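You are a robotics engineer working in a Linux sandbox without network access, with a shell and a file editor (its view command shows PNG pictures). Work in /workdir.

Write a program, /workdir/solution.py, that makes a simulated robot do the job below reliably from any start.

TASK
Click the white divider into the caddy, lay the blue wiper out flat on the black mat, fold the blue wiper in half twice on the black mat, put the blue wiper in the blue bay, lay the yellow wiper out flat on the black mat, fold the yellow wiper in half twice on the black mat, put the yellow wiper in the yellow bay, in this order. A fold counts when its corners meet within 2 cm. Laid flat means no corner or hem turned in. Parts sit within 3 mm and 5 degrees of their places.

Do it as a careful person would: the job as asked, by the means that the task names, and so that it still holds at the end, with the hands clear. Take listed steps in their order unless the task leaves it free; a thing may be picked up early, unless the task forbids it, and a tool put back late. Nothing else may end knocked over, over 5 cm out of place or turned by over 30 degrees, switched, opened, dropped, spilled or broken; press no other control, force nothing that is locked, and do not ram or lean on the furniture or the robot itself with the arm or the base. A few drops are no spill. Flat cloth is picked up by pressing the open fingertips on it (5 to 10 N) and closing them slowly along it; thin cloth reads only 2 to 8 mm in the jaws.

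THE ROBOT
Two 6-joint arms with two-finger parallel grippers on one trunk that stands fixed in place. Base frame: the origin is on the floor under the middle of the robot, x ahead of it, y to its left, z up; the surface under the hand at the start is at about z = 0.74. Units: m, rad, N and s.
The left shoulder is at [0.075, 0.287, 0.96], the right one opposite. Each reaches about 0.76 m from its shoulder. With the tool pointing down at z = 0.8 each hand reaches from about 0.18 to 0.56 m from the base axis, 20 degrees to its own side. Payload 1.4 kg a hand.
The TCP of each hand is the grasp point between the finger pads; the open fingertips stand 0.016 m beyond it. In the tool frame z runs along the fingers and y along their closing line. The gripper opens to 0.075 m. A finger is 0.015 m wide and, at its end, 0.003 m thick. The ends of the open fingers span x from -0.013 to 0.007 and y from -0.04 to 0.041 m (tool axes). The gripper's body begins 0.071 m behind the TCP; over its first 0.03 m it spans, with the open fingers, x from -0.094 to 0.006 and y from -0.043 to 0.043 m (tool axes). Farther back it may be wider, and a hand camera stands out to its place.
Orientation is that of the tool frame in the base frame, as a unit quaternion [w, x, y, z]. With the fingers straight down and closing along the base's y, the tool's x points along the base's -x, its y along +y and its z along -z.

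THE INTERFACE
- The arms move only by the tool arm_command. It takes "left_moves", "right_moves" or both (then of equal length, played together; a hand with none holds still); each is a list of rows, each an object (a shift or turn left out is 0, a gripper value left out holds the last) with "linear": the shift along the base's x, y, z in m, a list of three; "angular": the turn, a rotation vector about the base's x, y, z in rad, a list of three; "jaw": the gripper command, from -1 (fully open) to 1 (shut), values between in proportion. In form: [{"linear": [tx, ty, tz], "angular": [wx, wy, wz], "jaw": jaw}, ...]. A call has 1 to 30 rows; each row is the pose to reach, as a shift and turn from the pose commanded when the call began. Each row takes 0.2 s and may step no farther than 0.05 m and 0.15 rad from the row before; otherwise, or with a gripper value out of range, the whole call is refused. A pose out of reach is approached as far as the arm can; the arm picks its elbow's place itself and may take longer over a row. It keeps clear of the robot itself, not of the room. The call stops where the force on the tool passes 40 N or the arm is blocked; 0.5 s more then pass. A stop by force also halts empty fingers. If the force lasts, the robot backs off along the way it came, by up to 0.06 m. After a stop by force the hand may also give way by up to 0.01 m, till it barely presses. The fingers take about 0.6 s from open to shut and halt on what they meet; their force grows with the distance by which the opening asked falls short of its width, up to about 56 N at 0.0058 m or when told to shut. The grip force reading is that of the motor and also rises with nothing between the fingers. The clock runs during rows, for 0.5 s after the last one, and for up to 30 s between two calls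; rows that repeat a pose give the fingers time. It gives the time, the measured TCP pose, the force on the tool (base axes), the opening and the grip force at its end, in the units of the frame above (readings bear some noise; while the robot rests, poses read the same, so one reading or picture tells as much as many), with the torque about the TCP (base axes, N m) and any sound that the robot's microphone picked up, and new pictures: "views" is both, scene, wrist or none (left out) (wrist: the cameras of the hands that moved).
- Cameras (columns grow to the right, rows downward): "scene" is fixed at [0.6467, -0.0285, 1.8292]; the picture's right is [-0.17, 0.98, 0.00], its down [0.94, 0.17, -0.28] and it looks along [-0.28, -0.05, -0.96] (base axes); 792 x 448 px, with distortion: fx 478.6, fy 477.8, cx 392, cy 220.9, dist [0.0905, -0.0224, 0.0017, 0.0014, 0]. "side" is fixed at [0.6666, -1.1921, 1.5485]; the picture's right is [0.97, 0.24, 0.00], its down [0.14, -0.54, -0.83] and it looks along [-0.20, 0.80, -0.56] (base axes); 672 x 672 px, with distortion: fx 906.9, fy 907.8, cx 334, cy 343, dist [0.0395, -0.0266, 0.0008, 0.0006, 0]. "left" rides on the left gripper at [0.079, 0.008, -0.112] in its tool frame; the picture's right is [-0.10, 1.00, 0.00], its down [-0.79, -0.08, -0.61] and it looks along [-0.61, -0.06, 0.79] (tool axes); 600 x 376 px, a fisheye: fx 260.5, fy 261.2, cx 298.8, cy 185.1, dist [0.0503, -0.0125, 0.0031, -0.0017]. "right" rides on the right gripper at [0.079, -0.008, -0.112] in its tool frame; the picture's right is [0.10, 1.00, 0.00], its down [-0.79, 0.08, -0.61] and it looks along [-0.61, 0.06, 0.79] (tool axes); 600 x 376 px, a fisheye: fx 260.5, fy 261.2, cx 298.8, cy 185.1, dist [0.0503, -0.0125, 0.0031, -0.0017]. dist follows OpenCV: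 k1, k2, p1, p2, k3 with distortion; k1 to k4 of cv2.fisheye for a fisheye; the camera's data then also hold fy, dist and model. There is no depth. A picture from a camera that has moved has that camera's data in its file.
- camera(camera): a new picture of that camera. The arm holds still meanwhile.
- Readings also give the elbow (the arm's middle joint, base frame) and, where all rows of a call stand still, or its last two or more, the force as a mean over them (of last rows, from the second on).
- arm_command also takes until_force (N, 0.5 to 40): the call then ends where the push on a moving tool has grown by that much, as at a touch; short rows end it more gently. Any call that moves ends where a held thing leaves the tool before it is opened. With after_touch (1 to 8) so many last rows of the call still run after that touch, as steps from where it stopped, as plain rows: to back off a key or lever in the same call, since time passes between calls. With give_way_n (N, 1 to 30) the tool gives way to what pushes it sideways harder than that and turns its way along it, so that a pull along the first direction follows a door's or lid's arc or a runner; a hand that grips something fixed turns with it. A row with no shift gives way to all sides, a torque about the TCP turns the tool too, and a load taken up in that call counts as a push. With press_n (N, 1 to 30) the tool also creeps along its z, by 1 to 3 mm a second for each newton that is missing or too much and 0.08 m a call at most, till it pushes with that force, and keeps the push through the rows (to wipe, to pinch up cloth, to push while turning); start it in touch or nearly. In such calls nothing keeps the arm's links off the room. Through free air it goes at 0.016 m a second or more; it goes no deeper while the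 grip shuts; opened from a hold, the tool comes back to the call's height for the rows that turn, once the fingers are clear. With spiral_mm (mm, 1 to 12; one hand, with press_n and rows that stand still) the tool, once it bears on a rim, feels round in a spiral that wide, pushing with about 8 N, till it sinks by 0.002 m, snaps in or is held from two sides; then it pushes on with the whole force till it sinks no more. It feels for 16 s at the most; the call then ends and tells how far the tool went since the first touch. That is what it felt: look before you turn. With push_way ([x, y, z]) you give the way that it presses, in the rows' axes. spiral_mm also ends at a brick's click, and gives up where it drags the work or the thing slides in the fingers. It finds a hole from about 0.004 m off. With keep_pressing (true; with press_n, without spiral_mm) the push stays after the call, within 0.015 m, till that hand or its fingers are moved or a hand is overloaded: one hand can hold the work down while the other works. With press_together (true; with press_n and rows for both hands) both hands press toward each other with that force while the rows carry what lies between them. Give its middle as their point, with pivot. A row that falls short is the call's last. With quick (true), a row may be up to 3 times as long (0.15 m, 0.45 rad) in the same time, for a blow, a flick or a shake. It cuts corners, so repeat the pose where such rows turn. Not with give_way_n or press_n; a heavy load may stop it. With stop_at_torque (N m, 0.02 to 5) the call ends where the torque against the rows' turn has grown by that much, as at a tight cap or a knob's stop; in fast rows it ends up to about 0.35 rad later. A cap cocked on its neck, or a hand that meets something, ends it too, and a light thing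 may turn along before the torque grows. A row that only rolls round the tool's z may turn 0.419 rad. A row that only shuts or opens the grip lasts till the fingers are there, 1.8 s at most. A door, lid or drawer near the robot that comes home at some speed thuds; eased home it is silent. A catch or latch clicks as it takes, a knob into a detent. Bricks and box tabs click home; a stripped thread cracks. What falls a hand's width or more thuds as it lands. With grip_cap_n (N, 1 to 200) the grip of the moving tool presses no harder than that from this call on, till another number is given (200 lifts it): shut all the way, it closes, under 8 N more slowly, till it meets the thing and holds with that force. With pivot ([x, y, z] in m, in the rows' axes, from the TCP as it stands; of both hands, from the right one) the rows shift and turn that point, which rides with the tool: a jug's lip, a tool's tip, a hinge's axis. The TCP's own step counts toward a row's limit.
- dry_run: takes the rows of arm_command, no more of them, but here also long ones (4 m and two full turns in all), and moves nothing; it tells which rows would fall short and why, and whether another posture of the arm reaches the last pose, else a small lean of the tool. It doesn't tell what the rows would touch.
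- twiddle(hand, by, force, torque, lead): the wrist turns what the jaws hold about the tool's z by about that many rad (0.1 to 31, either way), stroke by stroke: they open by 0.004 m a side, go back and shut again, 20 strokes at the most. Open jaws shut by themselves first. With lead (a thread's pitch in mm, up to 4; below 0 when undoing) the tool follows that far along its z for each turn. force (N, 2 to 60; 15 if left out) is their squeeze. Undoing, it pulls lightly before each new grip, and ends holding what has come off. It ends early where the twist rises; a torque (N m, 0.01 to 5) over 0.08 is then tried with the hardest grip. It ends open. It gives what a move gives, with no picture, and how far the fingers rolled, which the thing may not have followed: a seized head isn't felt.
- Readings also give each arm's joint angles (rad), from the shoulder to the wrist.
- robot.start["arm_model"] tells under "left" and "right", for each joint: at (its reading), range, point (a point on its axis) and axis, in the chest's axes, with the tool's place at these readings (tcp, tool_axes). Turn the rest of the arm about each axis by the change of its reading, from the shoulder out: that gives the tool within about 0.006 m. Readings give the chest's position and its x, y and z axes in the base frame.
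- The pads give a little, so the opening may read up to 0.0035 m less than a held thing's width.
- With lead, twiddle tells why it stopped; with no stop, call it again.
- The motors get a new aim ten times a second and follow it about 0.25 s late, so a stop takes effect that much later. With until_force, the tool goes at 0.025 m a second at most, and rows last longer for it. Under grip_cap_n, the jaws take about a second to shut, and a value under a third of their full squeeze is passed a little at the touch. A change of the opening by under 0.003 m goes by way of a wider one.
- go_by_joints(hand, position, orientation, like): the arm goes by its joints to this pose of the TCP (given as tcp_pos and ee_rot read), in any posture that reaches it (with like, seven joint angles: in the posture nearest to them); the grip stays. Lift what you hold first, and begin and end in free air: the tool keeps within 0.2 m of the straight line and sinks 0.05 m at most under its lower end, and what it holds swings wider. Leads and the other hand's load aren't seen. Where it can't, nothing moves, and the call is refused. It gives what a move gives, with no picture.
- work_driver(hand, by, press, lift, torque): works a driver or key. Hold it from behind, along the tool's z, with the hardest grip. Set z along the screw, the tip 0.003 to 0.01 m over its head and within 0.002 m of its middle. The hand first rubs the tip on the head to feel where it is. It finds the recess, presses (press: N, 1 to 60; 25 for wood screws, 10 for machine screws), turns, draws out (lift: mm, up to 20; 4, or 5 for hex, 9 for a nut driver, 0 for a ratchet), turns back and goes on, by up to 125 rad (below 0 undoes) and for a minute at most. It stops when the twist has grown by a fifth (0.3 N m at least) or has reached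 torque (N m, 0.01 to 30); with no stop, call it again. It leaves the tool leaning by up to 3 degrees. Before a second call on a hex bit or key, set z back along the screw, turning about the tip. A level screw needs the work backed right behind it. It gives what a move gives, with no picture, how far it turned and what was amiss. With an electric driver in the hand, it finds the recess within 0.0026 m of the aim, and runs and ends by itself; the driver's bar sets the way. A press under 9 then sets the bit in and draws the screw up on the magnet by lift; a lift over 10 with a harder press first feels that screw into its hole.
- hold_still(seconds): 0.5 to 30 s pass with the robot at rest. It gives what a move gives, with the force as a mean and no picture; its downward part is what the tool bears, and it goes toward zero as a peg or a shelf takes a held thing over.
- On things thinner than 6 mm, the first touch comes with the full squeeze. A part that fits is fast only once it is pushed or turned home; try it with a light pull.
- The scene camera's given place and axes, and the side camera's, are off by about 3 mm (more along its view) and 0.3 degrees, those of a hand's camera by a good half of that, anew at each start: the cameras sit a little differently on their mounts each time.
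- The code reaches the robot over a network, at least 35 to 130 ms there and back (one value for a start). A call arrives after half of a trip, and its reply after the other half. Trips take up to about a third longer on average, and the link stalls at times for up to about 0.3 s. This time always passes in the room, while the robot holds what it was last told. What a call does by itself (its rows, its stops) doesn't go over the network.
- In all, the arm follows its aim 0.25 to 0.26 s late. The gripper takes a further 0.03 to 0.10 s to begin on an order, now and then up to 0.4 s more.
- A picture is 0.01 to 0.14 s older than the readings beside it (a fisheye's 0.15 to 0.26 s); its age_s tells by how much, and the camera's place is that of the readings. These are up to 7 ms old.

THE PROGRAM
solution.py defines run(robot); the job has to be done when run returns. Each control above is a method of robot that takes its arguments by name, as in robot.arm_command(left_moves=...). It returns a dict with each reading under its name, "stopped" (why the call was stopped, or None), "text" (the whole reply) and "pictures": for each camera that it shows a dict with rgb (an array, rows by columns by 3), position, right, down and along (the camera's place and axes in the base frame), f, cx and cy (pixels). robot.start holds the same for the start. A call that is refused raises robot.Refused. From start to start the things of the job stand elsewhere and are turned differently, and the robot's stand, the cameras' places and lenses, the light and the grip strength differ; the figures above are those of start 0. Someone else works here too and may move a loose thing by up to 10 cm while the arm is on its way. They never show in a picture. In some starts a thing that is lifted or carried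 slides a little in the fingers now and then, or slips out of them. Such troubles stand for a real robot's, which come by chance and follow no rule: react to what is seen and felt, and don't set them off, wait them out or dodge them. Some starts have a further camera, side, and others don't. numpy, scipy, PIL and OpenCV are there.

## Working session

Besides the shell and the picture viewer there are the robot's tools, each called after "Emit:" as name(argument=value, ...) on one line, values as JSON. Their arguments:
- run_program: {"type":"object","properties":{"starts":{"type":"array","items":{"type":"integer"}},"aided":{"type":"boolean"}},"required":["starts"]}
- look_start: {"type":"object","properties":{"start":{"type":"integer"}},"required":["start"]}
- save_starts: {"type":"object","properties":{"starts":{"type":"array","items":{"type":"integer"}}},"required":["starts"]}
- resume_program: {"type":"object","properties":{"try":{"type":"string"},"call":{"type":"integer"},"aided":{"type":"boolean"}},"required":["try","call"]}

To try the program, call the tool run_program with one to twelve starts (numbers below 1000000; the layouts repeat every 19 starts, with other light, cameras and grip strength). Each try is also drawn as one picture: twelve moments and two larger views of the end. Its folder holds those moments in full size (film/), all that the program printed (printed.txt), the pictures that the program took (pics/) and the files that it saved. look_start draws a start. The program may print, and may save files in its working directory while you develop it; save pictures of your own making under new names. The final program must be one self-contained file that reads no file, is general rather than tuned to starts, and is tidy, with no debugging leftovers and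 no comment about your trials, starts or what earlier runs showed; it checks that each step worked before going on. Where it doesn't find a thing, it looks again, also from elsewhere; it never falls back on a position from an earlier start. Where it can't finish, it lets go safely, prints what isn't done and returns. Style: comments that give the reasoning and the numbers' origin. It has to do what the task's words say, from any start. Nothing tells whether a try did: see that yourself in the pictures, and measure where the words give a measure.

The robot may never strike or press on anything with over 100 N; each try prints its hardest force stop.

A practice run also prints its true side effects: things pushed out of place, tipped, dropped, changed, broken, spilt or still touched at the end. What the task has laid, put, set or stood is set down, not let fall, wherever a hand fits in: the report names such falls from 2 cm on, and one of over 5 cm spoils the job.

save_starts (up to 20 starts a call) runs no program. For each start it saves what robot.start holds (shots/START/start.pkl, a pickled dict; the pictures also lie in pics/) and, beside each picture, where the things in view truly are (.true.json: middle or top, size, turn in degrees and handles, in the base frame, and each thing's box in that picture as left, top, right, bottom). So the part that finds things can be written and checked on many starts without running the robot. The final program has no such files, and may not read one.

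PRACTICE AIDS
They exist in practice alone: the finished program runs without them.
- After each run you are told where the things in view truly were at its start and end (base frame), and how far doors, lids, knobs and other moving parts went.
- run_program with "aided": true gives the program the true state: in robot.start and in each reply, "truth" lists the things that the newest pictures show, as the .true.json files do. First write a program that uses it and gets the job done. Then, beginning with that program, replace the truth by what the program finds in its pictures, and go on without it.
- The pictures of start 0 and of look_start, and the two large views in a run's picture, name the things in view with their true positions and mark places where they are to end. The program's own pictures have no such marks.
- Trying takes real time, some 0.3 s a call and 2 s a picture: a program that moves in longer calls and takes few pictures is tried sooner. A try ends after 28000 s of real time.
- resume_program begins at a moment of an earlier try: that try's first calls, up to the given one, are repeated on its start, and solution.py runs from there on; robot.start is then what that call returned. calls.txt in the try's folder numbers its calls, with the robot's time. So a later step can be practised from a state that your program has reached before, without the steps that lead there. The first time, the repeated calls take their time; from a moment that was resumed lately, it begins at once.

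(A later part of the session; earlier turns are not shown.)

```bash
cd /workdir; cat parts/10_geometry.py parts/20_landmarks.py parts/30_arms.py
```

```text
import itertools
import re

import cv2
import numpy as np
from scipy.ndimage import binary_fill_holes, gaussian_filter1d, maximum_filter1d
from scipy.spatial.transform import Rotation

# ----------------------------------------------------------------------------------------------
# Geometry and cameras. Lengths are in m; headings and tilts are in degrees.
# ----------------------------------------------------------------------------------------------

TABLE_Z = 0.74  # from the robot's description
UP = np.array([0.0, 0.0, 1.0])
norm = np.linalg.norm


class Trouble(Exception):
    """A step could not be done."""


def need(result, otherwise):
    """Pass a result on, or end the step where there is none."""
    if result is None or result is False or result is np.False_:
        raise Trouble(otherwise)
    return result


def listed(item):
    return item if isinstance(item, list) else [item]


def wrap(angle, period=360):
    return (angle + period / 2) % period - period / 2


def heading(v):
    return np.degrees(np.arctan2(v[1], v[0]))


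def toward(angle):
    return np.array([np.cos(np.radians(angle)), np.sin(np.radians(angle)), 0.0])


def spun(v, angle):
    return Rotation.from_euler("z", angle, degrees=True).apply(v)


def unit(v):
    return np.asarray(v, float) / (norm(v) + 1e-12)


def at(point, z):
    return np.array([point[0], point[1], z])


def mix(a, b, share):
    return a + (b - a) * share


def rectangle(middle, length, width, angle):
    """Corners, anticlockwise, of a level rectangle whose length lies along the heading."""
    u, v = toward(angle) * length / 2, toward(angle + 90) * width / 2
    return middle + np.array([-u - v, u - v, u + v, v - u])


def depth_inside(polygon, points):
    """How far each point lies inside a convex anticlockwise polygon (below 0: outside)."""
    a = np.asarray(polygon)[:, :2]
    along = np.roll(a, -1, axis=0) - a
    inward = np.column_stack([-along[:, 1], along[:, 0]]) / norm(along, axis=1)[:, None]
    return (np.asarray(points)[..., :2] @ inward.T - (a * inward).sum(1)).min(-1)


def project(cam, points):
    """Pixels of points in the base frame, by OpenCV's two lens models."""
    d = np.asarray(points, float) - cam["position"]
    x, y, z = d @ cam["right"], d @ cam["down"], d @ cam["along"]
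    k = cam.get("dist", np.zeros(5))
    if cam.get("model") == "fisheye":
        r = np.hypot(x, y) + 1e-12
        t = np.arctan2(r, z)
        t2 = t * t
        s = t * (1 + t2 * (k[0] + t2 * (k[1] + t2 * (k[2] + t2 * k[3])))) / r
        u, v = x * s, y * s
    else:
        a, b = x / z, y / z
        r2 = a * a + b * b
        s = 1 + r2 * (k[0] + r2 * (k[1] + r2 * k[4]))
        u = a * s + 2 * k[2] * a * b + k[3] * (r2 + 2 * a * a)
        v = b * s + k[2] * (r2 + 2 * b * b) + 2 * k[3] * a * b
    return np.stack([cam["f"] * u + cam["cx"], cam.get("fy", cam["f"]) * v + cam["cy"]], -1)


def sample(image, pixels):
    pixels = pixels.astype(np.float32)
    return cv2.remap(image, pixels[..., 0], pixels[..., 1], cv2.INTER_LINEAR)


def displaced(cam, error, pivot):
    """The camera turned by the rotation vector error[:3] about pivot and shifted by error[3:]."""
    turn = Rotation.from_rotvec(error[:3]).as_matrix()
    axes = {name: turn @ cam[name] for name in ("right", "down", "along")}
    return dict(cam, position=pivot + turn @ (cam["position"] - pivot) + error[3:], **axes)


class TopView:
    """A picture redrawn on a level plane: rows run along the base's x, columns along its y."""

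    def __init__(self, cam, low, high, z, pitch):
        self.low, self.z, self.pitch = np.asarray(low[:2], float), z, pitch
        self.points = self.grid(low, high, z, pitch)
        pixels = project(cam, self.points)
        self.rgb = sample(cam["rgb"].astype(np.float32), pixels)
        self.seen = sample(cam["clear"].astype(np.float32), pixels) > 0.99
        self.seen &= (self.points - cam["position"]) @ cam["along"] > 0

    @staticmethod
    def grid(low, high, z, pitch):
        x, y = np.meshgrid(np.arange(low[0], high[0], pitch), np.arange(low[1], high[1], pitch),
                           indexing="ij")
        return np.stack([x, y, np.full_like(x, z)], -1)

    def place(self, cells):
        """Base-frame points of OpenCV (column, row) cells."""
        xy = self.low + np.reshape(cells, (-1, 2))[:, ::-1] * self.pitch
        return np.column_stack([xy, np.full(len(xy), self.z)])

    def cell(self, points):
        return ((np.asarray(points)[..., :2] - self.low) / self.pitch)[..., ::-1]


# ----------------------------------------------------------------------------------------------
# Straight edges as landmarks. The hand is truly some degrees and millimetres from where it is
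# read, so its camera is located by the borders of the mat, the table top and the bay labels.
# ----------------------------------------------------------------------------------------------

GREEN_EDGE, LABEL_EDGE = 0, 1  # what lies on an edge's bright side


def greenish(rgb, in_glare=0.02):
    """Where the table top shows. Ratios of channels stay the same in shade, but pale in glare."""
    log = np.log(rgb + 6)
    green = log[..., 1] - (log[..., 0] + log[..., 2]) / 2  # table about 0.2, grey things 0
    least = np.interp(rgb[..., 1], [130, 200], [0.08, in_glare])
    return (green > least) & (np.abs(log[..., 0] - log[..., 2] + 0.08) < 0.42)


def coloured(rgb):
    """Where something is strongly blue or yellow."""
    return np.abs(np.log((rgb[..., 0] + 6) / (rgb[..., 2] + 6))) > 0.55


def edge_points(polygon, bright_inside, kind, step):
    """Rows of (point, direction to the bright side, kind) round an anticlockwise polygon."""
    rows = []
    for a, b in zip(polygon, np.roll(polygon, -1, axis=0)):
        along = unit(b - a)
        bright = np.cross(UP, along) * (1 if bright_inside else -1)
        rows += [[*(a + along * s), *bright, kind]
                 for s in np.arange(step, norm(b - a) - step / 2, step)]
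    return np.array(rows)


def edge_layers(cam):
    """Brightness, is table green, is strongly coloured, is not hidden."""
    rgb = cv2.GaussianBlur(cam["rgb"].astype(np.float32), (0, 0), 0.7)
    soft = cv2.GaussianBlur(rgb, (0, 0), 1.0)
    return np.dstack([rgb.max(-1), greenish(soft), coloured(soft), cam["clear"]])


def match_edges(cam, layers, edges, reach):
    """Seek each edge point up to reach pixels across its edge: indices, pixels, normals."""
    points, bright = edges[:, :3], edges[:, 3:6]
    pixel = project(cam, points)
    along = project(cam, points + 0.001 * np.cross(bright, UP)) - pixel
    normal = along[:, ::-1] * [-1, 1] / (norm(along, axis=1)[:, None] + 1e-12)
    per_mm = ((project(cam, points + 0.001 * bright) - pixel) * normal).sum(1)
    normal *= np.sign(per_mm)[:, None]
    shown = ((pixel > 3) & (pixel < np.array(layers.shape[1::-1]) - 4)).all(1)
    ahead = (points - cam["position"]) @ cam["along"] > 0.02
    index = np.flatnonzero(shown & ahead & (np.abs(per_mm) > 0.1))
    if not len(index):
        return index, pixel[index], normal[index]
    steps = np.arange(-reach - 4, reach + 4.01, 0.5)
    line = sample(layers, pixel[index, None] + steps[:, None] * normal[index, None])
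    k = 7  # the two sides are read 3.5 pixels from the edge, outside the lens's blur
    steps, here, light, dark = steps[k:-k], line[:, k:-k], line[:, 2 * k:], line[:, :-2 * k]
    slope = line[:, k + 1:1 - k, 0] - line[:, k - 1:-1 - k, 0]
    good = (light[..., 3] > 0.99) & (dark[..., 3] > 0.99) & (dark[..., 1:3] < 0.5).all(-1)
    good &= light[..., 0] + 4 > 1.2 * (dark[..., 0] + 4)
    label = (light[..., 2] > 0.5) | (light[..., 0] > 200)  # coloured, or bleached by glare
    good &= np.where(edges[index, 6, None] == GREEN_EDGE, light[..., 1] > 0.5, label)
    good[:, 1:-1] &= (slope[:, 1:-1] >= slope[:, :-2]) & (slope[:, 1:-1] > slope[:, 2:])
    good[:, [0, -1]] = False
    score = good * slope / (here[..., 0] + 10) * np.exp(-0.5 * (steps / reach) ** 2)
    row = np.flatnonzero(score.max(1) > 0.03)
    peak, index = score.argmax(1)[row], index[row]
    a, b, c = (slope[row, peak + i] for i in (-1, 0, 1))
    offset = steps[peak] + 0.25 * (a - c) / (a - 2 * b + c - 1e-9)
    return index, pixel[index] + offset[:, None] * normal[index], normal[index]


def fit_edges(cam_of, layers, edges, guess, spread, reaches):
    """Robustly fit the parameters x of cam_of(x), narrowing the search from round to round.

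    spread is the covariance of the guess. Gives x, the information that the picture alone
    holds about x, and the indices of the edge points that fit within a pixel.
    """
    x, prior = guess.copy(), np.linalg.inv(spread)
    for reach in reaches:
        index, pixel, normal = match_edges(cam_of(x), layers, edges, reach)
        if len(index) < 6:
            return guess, np.zeros_like(prior), index[:0]

        def miss(v):
            return ((project(cam_of(v), edges[index, :3]) - pixel) * normal).sum(1)

        now, step = miss(x), np.zeros(len(x))
        slope = np.column_stack([(miss(x + 1e-4 * e) - now) / 1e-4 for e in np.eye(len(x))])
        for scale in reach / np.array([2, 3, 5, 7, 7]):
            left = now + slope @ step
            weight = 1 / (1 + (left / scale) ** 2) / (2 * scale) ** 2
            information = slope.T @ (slope * weight[:, None])
            step -= np.linalg.solve(information + prior,
                                    slope.T @ (weight * left) + prior @ (x + step - guess))
        x = x + step
    return x, information, index[np.abs(miss(x)) < 1]


# ----------------------------------------------------------------------------------------------
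# The arms. A pose is (place of the fingertips, orientation of the tool).
# ----------------------------------------------------------------------------------------------

HANDS = ("left", "right")
SIDE = {"left": 1, "right": -1}
TIP = np.array([-0.003, 0.0, 0.016])  # middle of the fingers' ends, from the TCP, in tool axes
OPEN = 0.075
POINT_DOWN = Rotation.from_matrix(np.diag([-1.0, 1.0, -1.0]))
# Link lengths and joint ranges, read off robot.start["arm_model"].
SHOULDER_OUT, SHOULDER_Z, UPPER_ARM, FOREARM, WRIST_LINK = 0.02, 0.96, 0.264, 0.2522, 0.074
WRIST_FROM_TCP = np.array([-0.0442, 0.0, -0.1665])
MOST_TWIST = 104  # the wrist rolls by 118 degrees either way; leaning the tool uses up the rest
# The hand's camera hangs under a tool that leans outward: at this tilt it clears the table by 2 cm.
LOW_TILT = 38
TRAVEL_Z = TABLE_Z + 0.075  # the divider and a crumpled wiper stand up to 66 mm high


def tool(yaw, tilt=0.0, roll=0.0):
    """Fingers down and closing across the heading yaw.

    Their tips lean that way by tilt, and the wrist to the left of it by roll.
    """
    return Rotation.from_euler("ZXY", [yaw, -roll, -tilt], degrees=True) * POINT_DOWN


def lean(turn, way, angle):
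    """The orientation with the wrist swung toward the heading way."""
    return Rotation.from_rotvec(toward(way + 90) * np.radians(angle)) * turn


def tool_angles(turn):
    """The yaw, tilt and roll from which tool() makes this orientation."""
    yaw, roll, tilt = (turn * POINT_DOWN).as_euler("ZXY", degrees=True)
    return yaw, -tilt, -roll


def hands_apart(poses):
    """Whether two grippers keep clear, each taken as 6 cm balls round body, camera and wrist."""
    balls = np.array([(-0.055, 0, -0.09), (0, 0, -0.09), (0.06, 0, -0.115), WRIST_FROM_TCP])
    one, other = (tip + turn.apply(balls - TIP) for tip, turn in poses)
    return norm(one[:, None] - other, axis=-1).min() > 0.12


class Hand:
    """One arm's reach, and what its camera has shown about the error of its readings."""

    # The error (rotation vector, shift) is taken as offsets of the six joints, plus the scene
    # camera's own offset, plus a part that changes over a hand's width, plus the gears' play.
    JOINT_SPREAD = np.radians([1.5, 2.5, 3.5, 4.0, 1.5, 2.5]) ** 2
    FRAME_SPREAD = np.diag([0.006] * 3 + [0.006] * 3) ** 2
    LOCAL_SPREAD = np.diag([0.005] * 3 + [0.002] * 3) ** 2
    PLAY_SPREAD = np.diag([0.003] * 3 + [0.0015] * 3) ** 2

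    def __init__(self, name, start):
        self.name = name
        self.base = at(start["arm_model"][name]["point"][0], SHOULDER_Z)
        self.sightings, self.weights = [], []

    def posture(self, tip, turn):
        """Inverse kinematics: least room to a joint's end (rad), the joints' axes and places."""
        axes = turn.as_matrix()
        wrist = tip + axes @ (WRIST_FROM_TCP - TIP)
        out = unit(at(wrist - self.base, 0))
        across = np.array([-out[1], out[0], 0.0])
        pitch = np.arctan2(axes[:, 2] @ out, axes[2, 2]) % (2 * np.pi)
        shoulder = self.base + SHOULDER_OUT * out
        knuckle = wrist - WRIST_LINK * (np.sin(pitch) * out + np.cos(pitch) * UP)
        span = knuckle - shoulder
        cosine = (span @ span - UPPER_ARM ** 2 - FOREARM ** 2) / (2 * UPPER_ARM * FOREARM)
        bend = np.arccos(min(max(cosine, -1), 1))
        lift = np.arctan2(span @ out, span[2]) - np.arctan2(FOREARM * np.sin(bend),
                                                            UPPER_ARM + FOREARM * np.cos(bend))
        elbow = shoulder + UPPER_ARM * (np.sin(lift) * out + np.cos(lift) * UP)
        swing = np.sin(pitch) * UP - np.cos(pitch) * out
        # The elbow reads 0.24 rad when straight; it is kept 0.3 rad short of that singularity.
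        room = min(bend - 0.3, 2.814 - bend, 2.059 - lift, 1.535 + lift,
                   1.535 - abs(pitch - lift - bend - 0.24),
                   2.059 - np.arccos(min(max(-axes[:, 0] @ swing, -1), 1)))
        return (room, np.array([UP, across, across, across, swing, axes[:, 2]]),
                np.array([self.base, shoulder, elbow, knuckle, wrist, wrist]))

    def bearing(self, point):
        return heading(point - self.base)

    def least_tilt(self, tip, yaw, least=0):
        """The least tilt with which the fingertips reach a place, or None."""
        if self.bearing(tip) * SIDE[self.name] < -57:
            return None  # farther across, the forearm would meet the trunk
        if abs(yaw - self.bearing(tip)) > MOST_TWIST:
            return None
        most = min(80, LOW_TILT + 250 * max(tip[2] - TABLE_Z - 0.01, 0))
        error = self.error(tip, tool(yaw, least))
        read_tip, undo = tip - error[3:], Rotation.from_rotvec(-error[:3])
        for tilt in np.arange(min(least, most), most + 1, 2):
            if self.posture(read_tip, undo * tool(yaw, tilt))[0] > 0.13:
                return tilt
        return None

    def pose(self, tip, yaw, least=0):
        tilt = self.least_tilt(tip, yaw, least)
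        return tip, tool(yaw, max(least, LOW_TILT) if tilt is None else tilt)

    def leaning(self, tip, turn):
        """The pose with its fingertips leant outward just as far as the reach needs."""
        axis = toward(self.bearing(tip) - 90)
        for angle in np.radians(np.arange(0, 62, 2)):
            pose = tip, Rotation.from_rotvec(angle * axis) * turn
            if self.posture(*self.corrected(pose, -1))[0] > 0.13:
                break
        return pose

    def _features(self, tip, turn):
        _, axes, places = self.posture(tip, turn)
        jacobian = np.hstack([axes, np.cross(axes, tip - places)]).T
        return jacobian, np.concatenate([tip / 0.12, turn.as_matrix().ravel() / 1.2])

    def _kinship(self, a, b):
        near = np.exp(-0.5 * np.sum((a[1] - b[1]) ** 2))
        return (a[0] * self.JOINT_SPREAD) @ b[0].T + self.FRAME_SPREAD + near * self.LOCAL_SPREAD

    def error(self, tip, turn):
        """The expected error of the readings at a pose (Gaussian process regression)."""
        if not self.sightings:
            return np.zeros(6)
        here = self._features(tip, turn)
        error = sum(self._kinship(here, s[0]) @ w for s, w in zip(self.sightings, self.weights))
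        # The play stays as last seen so long as the hand has hardly moved.
        still = np.exp(-0.5 * np.sum((here[1] - self.sightings[-1][0][1]) ** 2) / 0.6 ** 2)
        return error + still * self.PLAY_SPREAD @ self.weights[-1]

    def learn(self, tip, turn, error, spread):
        self.sightings = self.sightings[-19:] + [(self._features(tip, turn), error, spread)]
        matrix = np.block([[self._kinship(a[0], b[0]) + (a is b) * (a[2] + self.PLAY_SPREAD)
                            for b in self.sightings] for a in self.sightings])
        errors = np.concatenate([s[1] for s in self.sightings])
        self.weights = np.linalg.solve(matrix, errors).reshape(-1, 6)

    def corrected(self, pose, sign):
        """From a read pose to the true one (sign 1), or back (sign -1)."""
        error = sign * self.error(*pose)
        return pose[0] + error[3:], Rotation.from_rotvec(error[:3]) * pose[1]


class Arms:
    """Moves the hands to true poses and gives pictures with true camera places."""

    def __init__(self, robot):
        self.robot, self.reply = robot, robot.start
        self.hand = {name: Hand(name, robot.start) for name in HANDS}
        self.commanded = {name: self.read(name) for name in HANDS}
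        self.landmarks = self.grey_patch = None
        self.tint = {}

    def read(self, name):
        w, x, y, z = self.reply[name + "_ee_rot"]
        turn = Rotation.from_quat([x, y, z, w])
        return self.reply[name + "_tcp_pos"] + turn.apply(TIP), turn

    def where(self, name):
        return self.hand[name].corrected(self.read(name), 1)

    def gap(self, name):
        return self.reply[name + "_finger_gap"]

    def squeeze(self, name):
        return self.reply[name + "_grasp_force"]

    def heard(self):
        return self.reply["text"].partition("heard:")[2].partition("\n")[0]

    def push(self, name):
        """How hard the hand bears on what is under it."""
        return self.reply.get(name + "_mean force", self.reply[name + "_force"])[2]

    def play(self, rows, views=None, **options):
        """Play each hand's rows of (fingertips, orientation, opening), given as they are read.

        Tells whether all of them were reached.
        """
        if "press_n" in options:
            options["push_way"] = [0, 0, -1]  # along leaning fingers it would skid
        while all(rows.values()):
            call = dict(options)
            for name in rows:
                tip, turn = self.commanded[name]
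                moves = call[name + "_moves"] = []
                for to, to_turn, gap in rows[name][:30]:
                    shift = to - to_turn.apply(TIP) - tip + turn.apply(TIP)
                    moves.append({"linear": shift.tolist(),
                                  "angular": (to_turn * turn.inv()).as_rotvec().tolist()})
                    if gap is not None:
                        moves[-1]["jaw"] = float(np.clip(1 - 2 * gap / OPEN, -1, 1))
                    self.commanded[name] = to, to_turn
                if views and len(rows[name]) <= 30:
                    call["views"] = views
            self.reply = self.robot.arm_command(**call)
            text = self.reply["text"]
            short = bool(self.reply["stopped"]) or "out of reach" in text
            if short or "press_n" in options:
                self.settle(rows)
            # Cloth that only settles in the jaws stops a call too; the caller checks its grip.
            stirred = re.search(r"stopped in row (\d+).*left the tool", text)
            if short and not stirred:
                return False
            rows = {name: r[int(stirred[1]) if stirred else 30:] for name, r in rows.items()}
            if stirred and all(rows.values()):  # the arm was behind its rows when it stopped
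                bridge = self.rows_through({name: r[0][:2] for name, r in rows.items()}, 0.2, None)
                rows = {name: bridge[name][:-1] + rows[name] for name in rows}
        return True

    def rows_through(self, ways, speed, gap):
        rows, last = {name: [] for name in ways}, dict(self.commanded)
        gaps = gap if isinstance(gap, dict) else dict.fromkeys(ways, gap)
        for stage in zip(*map(listed, ways.values())):
            goal = dict(zip(ways, stage))
            shift = {name: goal[name][0] - last[name][0] for name in ways}
            swing = {name: (goal[name][1] * last[name][1].inv()).as_rotvec() for name in ways}
            # A row lasts 0.2 s and may turn 0.15 rad.
            count = max(int(max(norm(shift[name]) / (0.2 * speed), norm(swing[name]) / 0.12))
                        for name in ways) + 1
            for name, share in itertools.product(ways, np.arange(1, count + 1) / count):
                rows[name].append((last[name][0] + share * shift[name],
                                   Rotation.from_rotvec(share * swing[name]) * last[name][1],
                                   gaps[name]))
            last = goal
        return rows

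    def move(self, ways, **options):
        """Move hands together through true poses: ways holds a pose or a list for each hand."""
        return self.glide({name: [self.hand[name].corrected(pose, -1) for pose in listed(way)]
                           for name, way in ways.items()}, **options)

    def glide(self, ways, speed=0.15, gap=None, rest=0, **options):
        """The same for poses as they are read; rest rows at the end let the arm catch up."""
        rows = self.rows_through(ways, speed, gap)
        if options.get("views"):
            rest = max(rest, 3)  # the arm and the picture are each a quarter of a second late
        return self.play({name: r + r[-1:] * rest for name, r in rows.items()}, **options)

    def travel(self, goals, **options):
        """Go to poses in arcs round the shoulders, high enough to pass over everything."""
        ways = {}
        for name, (goal, goal_turn) in goals.items():
            hand, ends = self.hand[name], (self.where(name), (goal, goal_turn))
            floor = TRAVEL_Z if norm((goal - ends[0][0])[:2]) > 0.03 else 0
            ends = np.array([(hand.bearing(tip), norm((tip - hand.base)[:2]), max(tip[2], floor),
                              *tool_angles(turn)) for tip, turn in ends])
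            ends[:, 3] = ends[:, 0] + np.clip(wrap(ends[:, 3] - ends[:, 0]), -MOST_TWIST, MOST_TWIST)
            ways[name] = [hand.leaning(at(hand.base + radius * toward(bearing), z), tool(*turn))
                          for bearing, radius, z, *turn in np.linspace(*ends, 5)]
            ways[name].append((goal, goal_turn))
        done = self.move(ways, speed=0.22, rest=1, **options)
        self.settle(goals)
        return done

    def untangle(self, name, tip, turn):
        """Let the robot find its own way to a pose, where a straight one has failed."""
        try:
            self.reply = self.robot.go_by_joints(hand=name, position=(tip - turn.apply(TIP)).tolist(),
                                                 orientation=np.roll(turn.as_quat(), 1).tolist())
        except self.robot.Refused as refusal:
            print(f"The {name} arm finds no way: {refusal}")
        self.settle([name])

    def stay(self, names, gaps, **options):
        """Hold the pose for one row for each opening in gaps (None leaves the fingers be)."""
        return self.play({name: [(*self.commanded[name], gap) for gap in gaps] for name in names},
                         **options)

    def rise(self, names, height, **options):
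        """Lift straight up, leaning the tool only where the reach needs it."""
        poses = {name: self.where(name) for name in names}
        done = self.move({name: self.hand[name].leaning(tip + height * UP, turn)
                          for name, (tip, turn) in poses.items()}, **options)
        self.settle(names)
        return done

    def settle(self, names):
        """In free air the arm rests where it is told: this sheds what pressing left unknown."""
        self.commanded.update({name: self.read(name) for name in names})

    def picture(self, camera):
        """The picture that came with the last move, or a new one, without its colour cast."""
        cam = self.reply["pictures"].pop(camera, None)
        cam = dict(cam or self.robot.camera(camera=camera)["pictures"][camera])
        cam["clear"] = np.ones(cam["rgb"].shape[:2], bool)
        if camera in HANDS:
            cam["clear"] = clear_of_gripper(cam, *self.read(camera), self.gap(camera))
        if camera not in self.tint and self.grey_patch is not None:
            seen = sample(cam["rgb"] * cam["clear"][..., None], project(cam, self.grey_patch))
            grey = seen[(seen.min(-1) > 25) & (seen.min(-1) > 0.7 * seen.max(-1))]
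            if len(grey) > 400:
                self.tint[camera] = np.float32(grey.mean() / grey.mean(0))
        cam["rgb"] = cam["rgb"] * self.tint.get(camera, np.ones(3, np.float32))
        return cam

    def look(self, name, landmarks=None):
        """A picture of the hand's camera at its true place; the hand learns from it."""
        cam, hand, (tip, turn) = self.picture(name), self.hand[name], self.read(name)
        guess = hand.error(tip, turn)
        edges = (landmarks or self.landmarks)(displaced(cam, guess, tip)["position"])
        # Unseen, the hand may be 6 degrees (30 pixels) off; later, a degree or two.
        angle, shift, reaches = 0.06, 0.012, (30, 20, 10, 5, 3, 3)
        if len(hand.sightings) > 1:
            angle, shift, reaches = 0.015, 0.006, (12, 7, 4, 3)
        error, information, fitted = fit_edges(lambda x: displaced(cam, x, tip), edge_layers(cam),
                                               edges, guess,
                                               np.diag([angle] * 3 + [shift] * 3) ** 2, reaches)
        if len(fitted) >= 35:
            hand.learn(tip, turn, error, np.linalg.inv(information / 2 + np.eye(6) * 100))
        cam["located"] = len(fitted) >= 100
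        if not cam["located"]:
            error = hand.error(tip, turn)
        cam["hand"] = tip + error[3:], Rotation.from_rotvec(error[:3]) * turn
        return displaced(cam, error, tip)


def clear_of_gripper(cam, tip, turn, gap):
    """The pixels of a hand's camera that lie inside its image circle and beside the gripper."""
    g = gap / 2
    # Hulls, in tool axes, that just cover a finger and the gripper's body in the picture.
    finger = np.array([(0.004, g - 0.001, 0.018), (0.004, g + 0.005, 0.018),
                       (0.008, g + 0.013, -0.03), (0.012, g + 0.021, -0.068),
                       (0.004, g + 0.02, -0.082), (-0.055, g - 0.002, -0.068),
                       (0.008, g - 0.001, -0.068)])
    body = [(0.008, s * y, z) for s in (1, -1)
            for y, z in ((0.044, -0.071), (0, -0.071), (0.04, -0.095), (0.03, -0.125))]
    clear = np.zeros(cam["rgb"].shape[:2], np.uint8)
    cv2.circle(clear, (round(cam["cx"]), round(cam["cy"])), clear.shape[1] // 2 - 2, 1, -1)
    for solid in (finger, finger * [1, -1, 1], body):
        pixels = project(cam, tip + turn.apply(solid - TIP))
        cv2.fillConvexPoly(clear, cv2.convexHull(pixels.astype(np.int32)), 0)
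    return clear > 0
```

```bash
cd /workdir; cat parts/40_bench.py parts/60_outline.py
```

```text
# ----------------------------------------------------------------------------------------------
# The rigid things on the bench. Their sizes were measured on the parts themselves.
# ----------------------------------------------------------------------------------------------

MAT_SIZE, MAT_Z = (0.43, 0.40), TABLE_Z + 0.003
CADDY_SIZE, CADDY_FLOOR_Z, CADDY_RIM_Z = (0.374, 0.184), TABLE_Z + 0.004, TABLE_Z + 0.036
LABEL_SIZE, LABEL_Z = (0.15, 0.15), TABLE_Z + 0.007  # one on each bay's floor
BAYS = {"blue": -0.096, "yellow": 0.096}  # from the caddy's middle along its length
BENCH_LOW, BENCH_HIGH = (0.1, -0.85), (1.0, 0.8)  # a little more than the two arms can reach
PARKED = {name: (np.array([0.11, 0.57 * SIDE[name], 0.93]), tool(65 * SIDE[name]))
          for name in HANDS}  # beside the robot, where no arm hides the bench


def seek(view, score, angles):
    """Place, heading and value of the best match of a pattern of rectangles.

    score(mean) gives the pattern's value at each cell, where mean(image, size, ahead, aside)
    is the image's mean over a rectangle that lies so far from the cell in the pattern's axes.
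    """
    def mean(image, size, ahead=0.0, aside=0.0):
        cells = int(np.hypot(abs(ahead) + size[0] / 2, abs(aside) + size[1] / 2) / view.pitch) + 1
        x, y = np.mgrid[-cells:cells + 1, -cells:cells + 1] * view.pitch
        c, s, _ = toward(angle)
        inside = np.minimum(size[0] / 2 - np.abs(c * x + s * y - ahead),
                            size[1] / 2 - np.abs(c * y - s * x - aside))
        kernel = np.clip(inside / view.pitch + 0.5, 0, 1)
        return cv2.filter2D(image.astype(np.float32), -1, kernel / kernel.sum())

    best = (None, None, -np.inf)
    for angle in angles:
        value = score(mean)
        cell = np.unravel_index(value.argmax(), value.shape)
        if value[cell] > best[2]:
            best = (view.points[cell], float(angle), float(value[cell]))
    return best


def morph(mask, operation, cells):
    disc = cv2.getStructuringElement(cv2.MORPH_ELLIPSE, (2 * cells + 1,) * 2)
    return cv2.morphologyEx(mask.astype(np.uint8), operation, disc) > 0


def fit_level(cam, edges, middle, reaches=(6, 4, 3, 2)):
    """How far edges must be shifted and turned about middle to fit, and how many then do."""
    def cam_of(x):
        return displaced(cam, -np.array([0, 0, x[2], x[0], x[1], 0]), middle + at(x, 0))

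    x, _, fitted = fit_edges(cam_of, edge_layers(cam), edges, np.zeros(3),
                             np.diag([0.02, 0.02, 0.1]) ** 2, reaches)
    return at(x, 0), np.degrees(x[2]), fitted


class Bench:
    """Where the table top, the mat and the caddy are."""

    def __init__(self, cam):
        view = TopView(cam, BENCH_LOW, BENCH_HIGH, MAT_Z, 0.005)
        green = morph(greenish(view.rgb, 0.06) & view.seen, cv2.MORPH_OPEN, 2)
        if green.sum() * view.pitch ** 2 < 0.1:
            raise Trouble("the table top is not in view")
        dark = (view.rgb.max(-1) < 0.65 * np.median(view.rgb[green, 1])) & view.seen
        dark = np.where(coloured(view.rgb), 0.7, dark)  # a wiper may be lying on it
        rim = np.add(MAT_SIZE, 0.1)
        middle, angle, _ = seek(view, lambda mean: mean(dark, MAT_SIZE) + 2 * mean(green, rim)
                                - 2 * mean(green, MAT_SIZE), range(-90, 90, 3))
        shift, turn, fitted = fit_level(cam, self._mat_edges(middle, angle), middle)
        if len(fitted) < 80:  # of about 200 points round the mat
            raise Trouble("the mat is not in view")
        self.mat, self.mat_angle = middle + shift, angle + turn
        self.mat_outline = rectangle(self.mat, *MAT_SIZE, self.mat_angle)
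        self.table, table_edges = self._table(cam, view.points, green)
        self.fixed_edges = np.vstack([self._mat_edges(self.mat, self.mat_angle), *table_edges])
        self.caddy = self.caddy_angle = None
        self.empty_bays = list(BAYS)

    @staticmethod
    def _mat_edges(middle, angle):
        return edge_points(rectangle(middle, *MAT_SIZE, angle), False, GREEN_EDGE, 0.008)

    @staticmethod
    def _table(cam, points, green):
        """The outline of the table that the robot faces, and those of its sides that show."""
        spans = [values[counts > 0.25 * counts.max()][[0, -1]] for values, counts in
                 ((points[:, 0, 0], green.sum(1)), (points[0, :, 1], green.sum(0)))]
        outline = rectangle(at(np.mean(spans, 1), TABLE_Z), *np.ptp(spans, axis=1), 0)
        edges, sides = edge_points(outline, True, GREEN_EDGE, 0.015), []
        for quarter in range(4):
            side = edges[edges[:, 3:6] @ toward(90 * quarter) > 0.9]
            pivot = side[:, :3].mean(0)
            shift, turn, fitted = fit_level(cam, side, pivot)
            spin = Rotation.from_euler("z", turn, degrees=True)
            side[:, :3] = pivot + shift + spin.apply(side[:, :3] - pivot)
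            if len(fitted) >= 20:
                sides.append(side[fitted.min():fitted.max() + 1])
        return outline, sides

    def caddy_edges(self, middle, angle, eye):
        """The caddy's outline and its labels' borders, so far as the walls let eye see them."""
        middle = at(middle, LABEL_Z)
        walls = edge_points(rectangle(middle, *CADDY_SIZE, angle), False, GREEN_EDGE, 0.008)
        from_outside = ((eye - walls[:, :3]) * walls[:, 3:6]).sum(1) > 0
        walls[:, 2] = np.where(from_outside, TABLE_Z, CADDY_RIM_Z)
        bare = [middle + BAYS[colour] * toward(angle) for colour in self.empty_bays]
        labels = np.reshape([edge_points(rectangle(label, *LABEL_SIZE, angle), True, LABEL_EDGE, 0.005)
                             for label in bare], (-1, walls.shape[1]))
        at_rim = mix(labels[:, :3], eye, (CADDY_RIM_Z - LABEL_Z) / (eye[2] - LABEL_Z))
        in_sight = depth_inside(rectangle(middle, *CADDY_SIZE, angle), at_rim) > 0.007
        return np.vstack([walls, labels[in_sight]])

    def find_caddy(self, cam):
        """The caddy is a frame of dark walls round two labels; it heads to the yellow one."""
        view = TopView(cam, BENCH_LOW, BENCH_HIGH, mix(TABLE_Z, CADDY_RIM_Z, 0.5), 0.005)
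        light = np.log(view.rgb.max(-1) + 20)
        light[~view.seen] = np.median(light[view.seen])
        length, width = CADDY_SIZE

        def frame(mean):
            def wall(size, ahead, aside):
                inner, on, outer = (mean(light, size, ahead + d * np.sign(ahead),
                                         aside + d * np.sign(aside)) for d in (-0.04, -0.004, 0.02))
                return np.clip(np.minimum(inner, outer) - on, 0, 0.5)
            return sum(wall((0.008, 0.12), s * length / 2, 0) + wall((0.3, 0.008), 0, s * width / 2)
                       for s in (1, -1)) / 2

        middle, angle, value = seek(view, frame, range(-90, 90, 3))
        if value < 0.6:  # four plain walls give 1
            raise Trouble("the caddy is not in view")
        middle = at(middle, CADDY_FLOOR_Z)
        warmth = (view.rgb[..., 0] - view.rgb[..., 2]) * np.sign((view.points - middle)
                                                                 @ toward(angle))
        if warmth[depth_inside(rectangle(middle, *CADDY_SIZE, angle), view.points) > 0].sum() < 0:
            angle = wrap(angle + 180)
        shift, turn, _ = fit_level(cam, self.caddy_edges(middle, angle, cam["position"]), middle)
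        self.caddy, self.caddy_angle = middle + shift, angle + turn

    def caddy_outline(self):
        return rectangle(self.caddy, *CADDY_SIZE, self.caddy_angle)

    def bay(self, colour):
        return self.caddy + toward(self.caddy_angle) * BAYS[colour]

    def ground(self, point):
        if depth_inside(self.caddy_outline(), point) > 0:
            return LABEL_Z
        return MAT_Z if depth_inside(self.mat_outline, point) > 0 else TABLE_Z

    def caddy_landmarks(self, eye):
        return self.caddy_edges(self.caddy, self.caddy_angle, eye)

    def landmarks(self, eye):
        return np.vstack([self.fixed_edges, self.caddy_landmarks(eye)])


class Workplace:
    """The arms together with what they know of the bench."""

    def __init__(self, robot):
        self.arms = Arms(robot)
        self.bench = Bench(self.overview())
        self.arms.grey_patch = TopView.grid(self.bench.mat - 0.14, self.bench.mat + 0.14, MAT_Z,
                                            0.005)
        cam = self.overview()  # now without its colour cast
        self.bench = Bench(cam)
        self.bench.find_caddy(cam)
        self.arms.landmarks = self.bench.landmarks

    def park(self, names=HANDS, views=None):
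        away = {name: PARKED[name] for name in names
                if norm(self.arms.where(name)[0] - PARKED[name][0]) > 0.05}
        if away and not self.arms.travel(away, views=views):
            for name, pose in away.items():
                if not self.arms.travel({name: pose}):
                    self.arms.untangle(name, *pose)

    def overview(self):
        self.park(views="scene")
        return self.arms.picture("scene")

    def viewpoints(self, name):
        """Pictures in which to seek a thing: the scene camera's, then a hand's from high up."""
        yield self.overview()
        for yaw in (0, -45 * SIDE[name], 30 * SIDE[name]):
            tip = at(self.arms.hand[name].base + 0.3 * toward(yaw), TABLE_Z + 0.2)
            self.arms.travel({name: (tip, tool(yaw))}, gap=OPEN, views="wrist")
            yield self.arms.look(name)


# ----------------------------------------------------------------------------------------------
# Seeing a wiper: a square of stiffish cloth, known by its colour and read by its outline.
# ----------------------------------------------------------------------------------------------

WIPER_SIDE, PLY = 0.285, 0.0025


def hue(view, colour):
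    """How much of the colour each point has: in grey levels, and as 1 for cloth, 0 for the mat."""
    red, _, blue = np.moveaxis(cv2.GaussianBlur(view.rgb, (0, 0), 1), -1, 0)
    tint, usual = (blue - red, 0.44) if colour == "blue" else (red - blue, 0.66)
    return tint, tint / (blue + red + 20) / usual


def cloth_mask(view, colour):
    """Where a top view shows the colour, with the border halfway through the lens's blur."""
    tint, share = hue(view, colour)
    rough, blur = share > 0.57, round(0.003 / view.pitch)
    border = morph(rough, cv2.MORPH_GRADIENT, blur)
    full = cv2.dilate(tint, np.ones((2 * blur + 5,) * 2))
    return np.where(border, tint > 0.45 * full, rough) & view.seen


class Corner:
    """A corner of an outline, with the directions in which its two edges leave it."""

    def __init__(self, points, index):
        # The edges are read from 6 to 24 mm off the corner, where the lens has not rounded them.
        edges = [points[(index + s * np.arange(3, 13)) % len(points)] for s in (1, -1)]
        self.ahead, self.back = (unit(np.polyfit(np.arange(10), e, 1)[0]) for e in edges)
        self.index, self.tip = index, points[index]
        self.angle = (heading(self.back) - heading(self.ahead)) % 360
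        self.inward = heading(self.ahead) + self.angle / 2
        normals = np.cross(UP, [self.ahead, self.back])
        offsets = [(e - self.tip) @ n for e, n in zip(edges, normals)]
        beyond = np.linalg.lstsq(normals, np.mean(offsets, 1), rcond=0.2)[0]
        self.tip = self.tip + beyond
        # A corner of the cloth itself is square and pointed; the end of a pleat is round.
        self.doubt = (((self.angle - 90) / 22) ** 2 + (max(norm(beyond) - 0.002, 0) / 0.003) ** 2
                      + (np.std(offsets, 1).max() / 0.0008) ** 2)


class Outline:
    """What shows of a wiper from above."""

    STEP = 0.002

    def __init__(self, view, mask):
        self.view, self.mask = view, mask
        self.share = mask.sum() * (view.pitch / WIPER_SIDE) ** 2  # 1 when it lies flat
        self.middle = view.points[mask].mean(0)
        self.depth = cv2.distanceTransform(mask.astype(np.uint8), cv2.DIST_L2, 5) * view.pitch
        contours, _ = cv2.findContours(mask.astype(np.uint8), cv2.RETR_EXTERNAL,
                                       cv2.CHAIN_APPROX_NONE)
        ring = gaussian_filter1d(view.place(max(contours, key=len)), 1.5, axis=0, mode="wrap")
        way = np.cumsum(norm(ring - np.roll(ring, 1, axis=0), axis=1))
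        self.points = np.column_stack([np.interp(np.arange(0, way[-1], self.STEP), way, axis,
                                                 period=way[-1]) for axis in ring.T])
        ahead, back = (np.roll(self.points, s, axis=0) - self.points for s in (-8, 8))
        self.bend = wrap(heading(ahead.T) - heading(-back.T))  # anticlockwise: above 0 if convex
        peaks = (self.bend == maximum_filter1d(self.bend, 15, mode="wrap")) & (self.bend > 35)
        self.corners = [Corner(self.points, index) for index in np.flatnonzero(peaks)]

    @classmethod
    def find(cls, cam, bench, colour):
        """The wiper-sized patch of the colour nearest to the mat, outside the caddy, or None."""
        low, high = BENCH_LOW, BENCH_HIGH
        for pitch in (0.003, 0.001):
            view = TopView(cam, low, high, MAT_Z + PLY, pitch)
            mask = cloth_mask(view, colour) & (depth_inside(bench.caddy_outline(), view.points) < 0)
            _, labels = cv2.connectedComponents(morph(mask, cv2.MORPH_OPEN, 2).astype(np.uint8))
            shares = np.bincount(labels.ravel())[1:] * (pitch / WIPER_SIDE) ** 2
            sized = 1 + np.flatnonzero((shares > 0.08) & (shares < 1.2))
            distances = [norm(view.points[labels == label].mean(0) - bench.mat) for label in sized]
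            if min(distances, default=1) > 0.6:  # beyond that, it is somebody else's cloth
                return None
            patch = labels == sized[np.argmin(distances)]
            low, high = view.points[patch].min(0) - 0.06, view.points[patch].max(0) + 0.06
        return cls(view, binary_fill_holes(patch))

    def hems(self):
        """(doubt, corner, next corner) for stretches that may be a whole hem, likeliest first."""
        found = []
        for first, second in itertools.permutations(self.corners, 2):
            steps = (second.index - first.index) % len(self.points)
            short = WIPER_SIDE - steps * self.STEP  # waves take up some of its length
            if -0.03 < short < 0.15:
                bend = np.roll(self.bend, -first.index)[10:steps - 9]
                kinks = (min(bend.min(), 0) / 30) ** 2 + (max(bend.max(), 0) / 60) ** 2
                found.append((first.doubt + second.doubt + kinks + (short / 0.06) ** 2,
                              first, second))
        return sorted(found, key=lambda hem: hem[0])


class Quad:
    """The four-cornered figure that a spread or folded wiper's outline makes.

    Its corners run anticlockwise: near right, far right, far left, near left.
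    """

    def __init__(self, outline):
        points = outline.points
        middle, size, angle = cv2.minAreaRect(points[:, :2].astype(np.float32))
        corners = np.roll(rectangle(at(middle, points[0, 2]), *size, angle),
                          round(angle / 90), axis=0)
        for _ in range(2):
            corners = np.array([meeting(points, corner, corners[[i - 1, i - 3]] - corner,
                                        (0.022, 0.07))  # far enough off to skip a turned-in tip
                                for i, corner in enumerate(corners)])
        self.corners, self.middle = corners, corners.mean(0)
        edges = np.roll(corners, -1, axis=0) - corners
        self.sides = norm(edges, axis=1)
        self.shear = (norm(corners[2] - corners[0]) - norm(corners[3] - corners[1])) / 2 ** 0.5
        self.angle = np.average(wrap(heading(edges.T) - [0, 90, 180, 270]), weights=self.sides)
        apart = norm(points[:, None] - corners, axis=-1)
        self.outs = self.angle + np.array([-135, -45, 45, 135])
        outs = np.array([toward(out) for out in self.outs])
        reach, aside = points @ outs.T, points @ np.cross(UP, outs).T
        # The outline's width 5 mm short of each tip: 15 mm with blur, twice that if turned in.
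        self.bluntness = np.ma.array(aside, mask=reach < reach.max(0) - 0.005).ptp(0).filled()
        self.waviness = np.abs(depth_inside(corners, points[apart.min(1) > 0.025])).max(initial=0)


def meeting(points, corner, ways, span):
    """Where two edges meet that leave about corner in these directions, read over span from it."""
    normals, offsets = [], []
    for along in map(unit, ways):
        across = np.cross(UP, along)
        s, t = (points - corner) @ along, (points - corner) @ across
        near = (s > span[0]) & (s < span[1]) & (np.abs(t) < 0.8 * s)
        slope, offset = np.polyfit(s[near], t[near], 1) if near.sum() > 9 else (0, 0)
        normals.append(across - np.clip(slope, -0.5, 0.5) * along)
        offsets.append(offset)
    return corner + np.linalg.lstsq(normals, offsets, rcond=None)[0]


def corner_in(cam, colour, guess, out):
    """The tip of the cloth's corner that points in the heading out, within 6 cm of guess."""
    view = TopView(cam, guess - 0.06, guess + 0.06, MAT_Z + PLY, 0.001)
    _, share = hue(view, colour)  # in a hand's shadow it falls to a third
    points = view.points[morph((share > 0.33) & view.seen, cv2.MORPH_OPEN, 1)]
    need(len(points) > 100, "it has been moved")
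    return points[np.argsort(points @ toward(out))[-3:]].mean(0)
```

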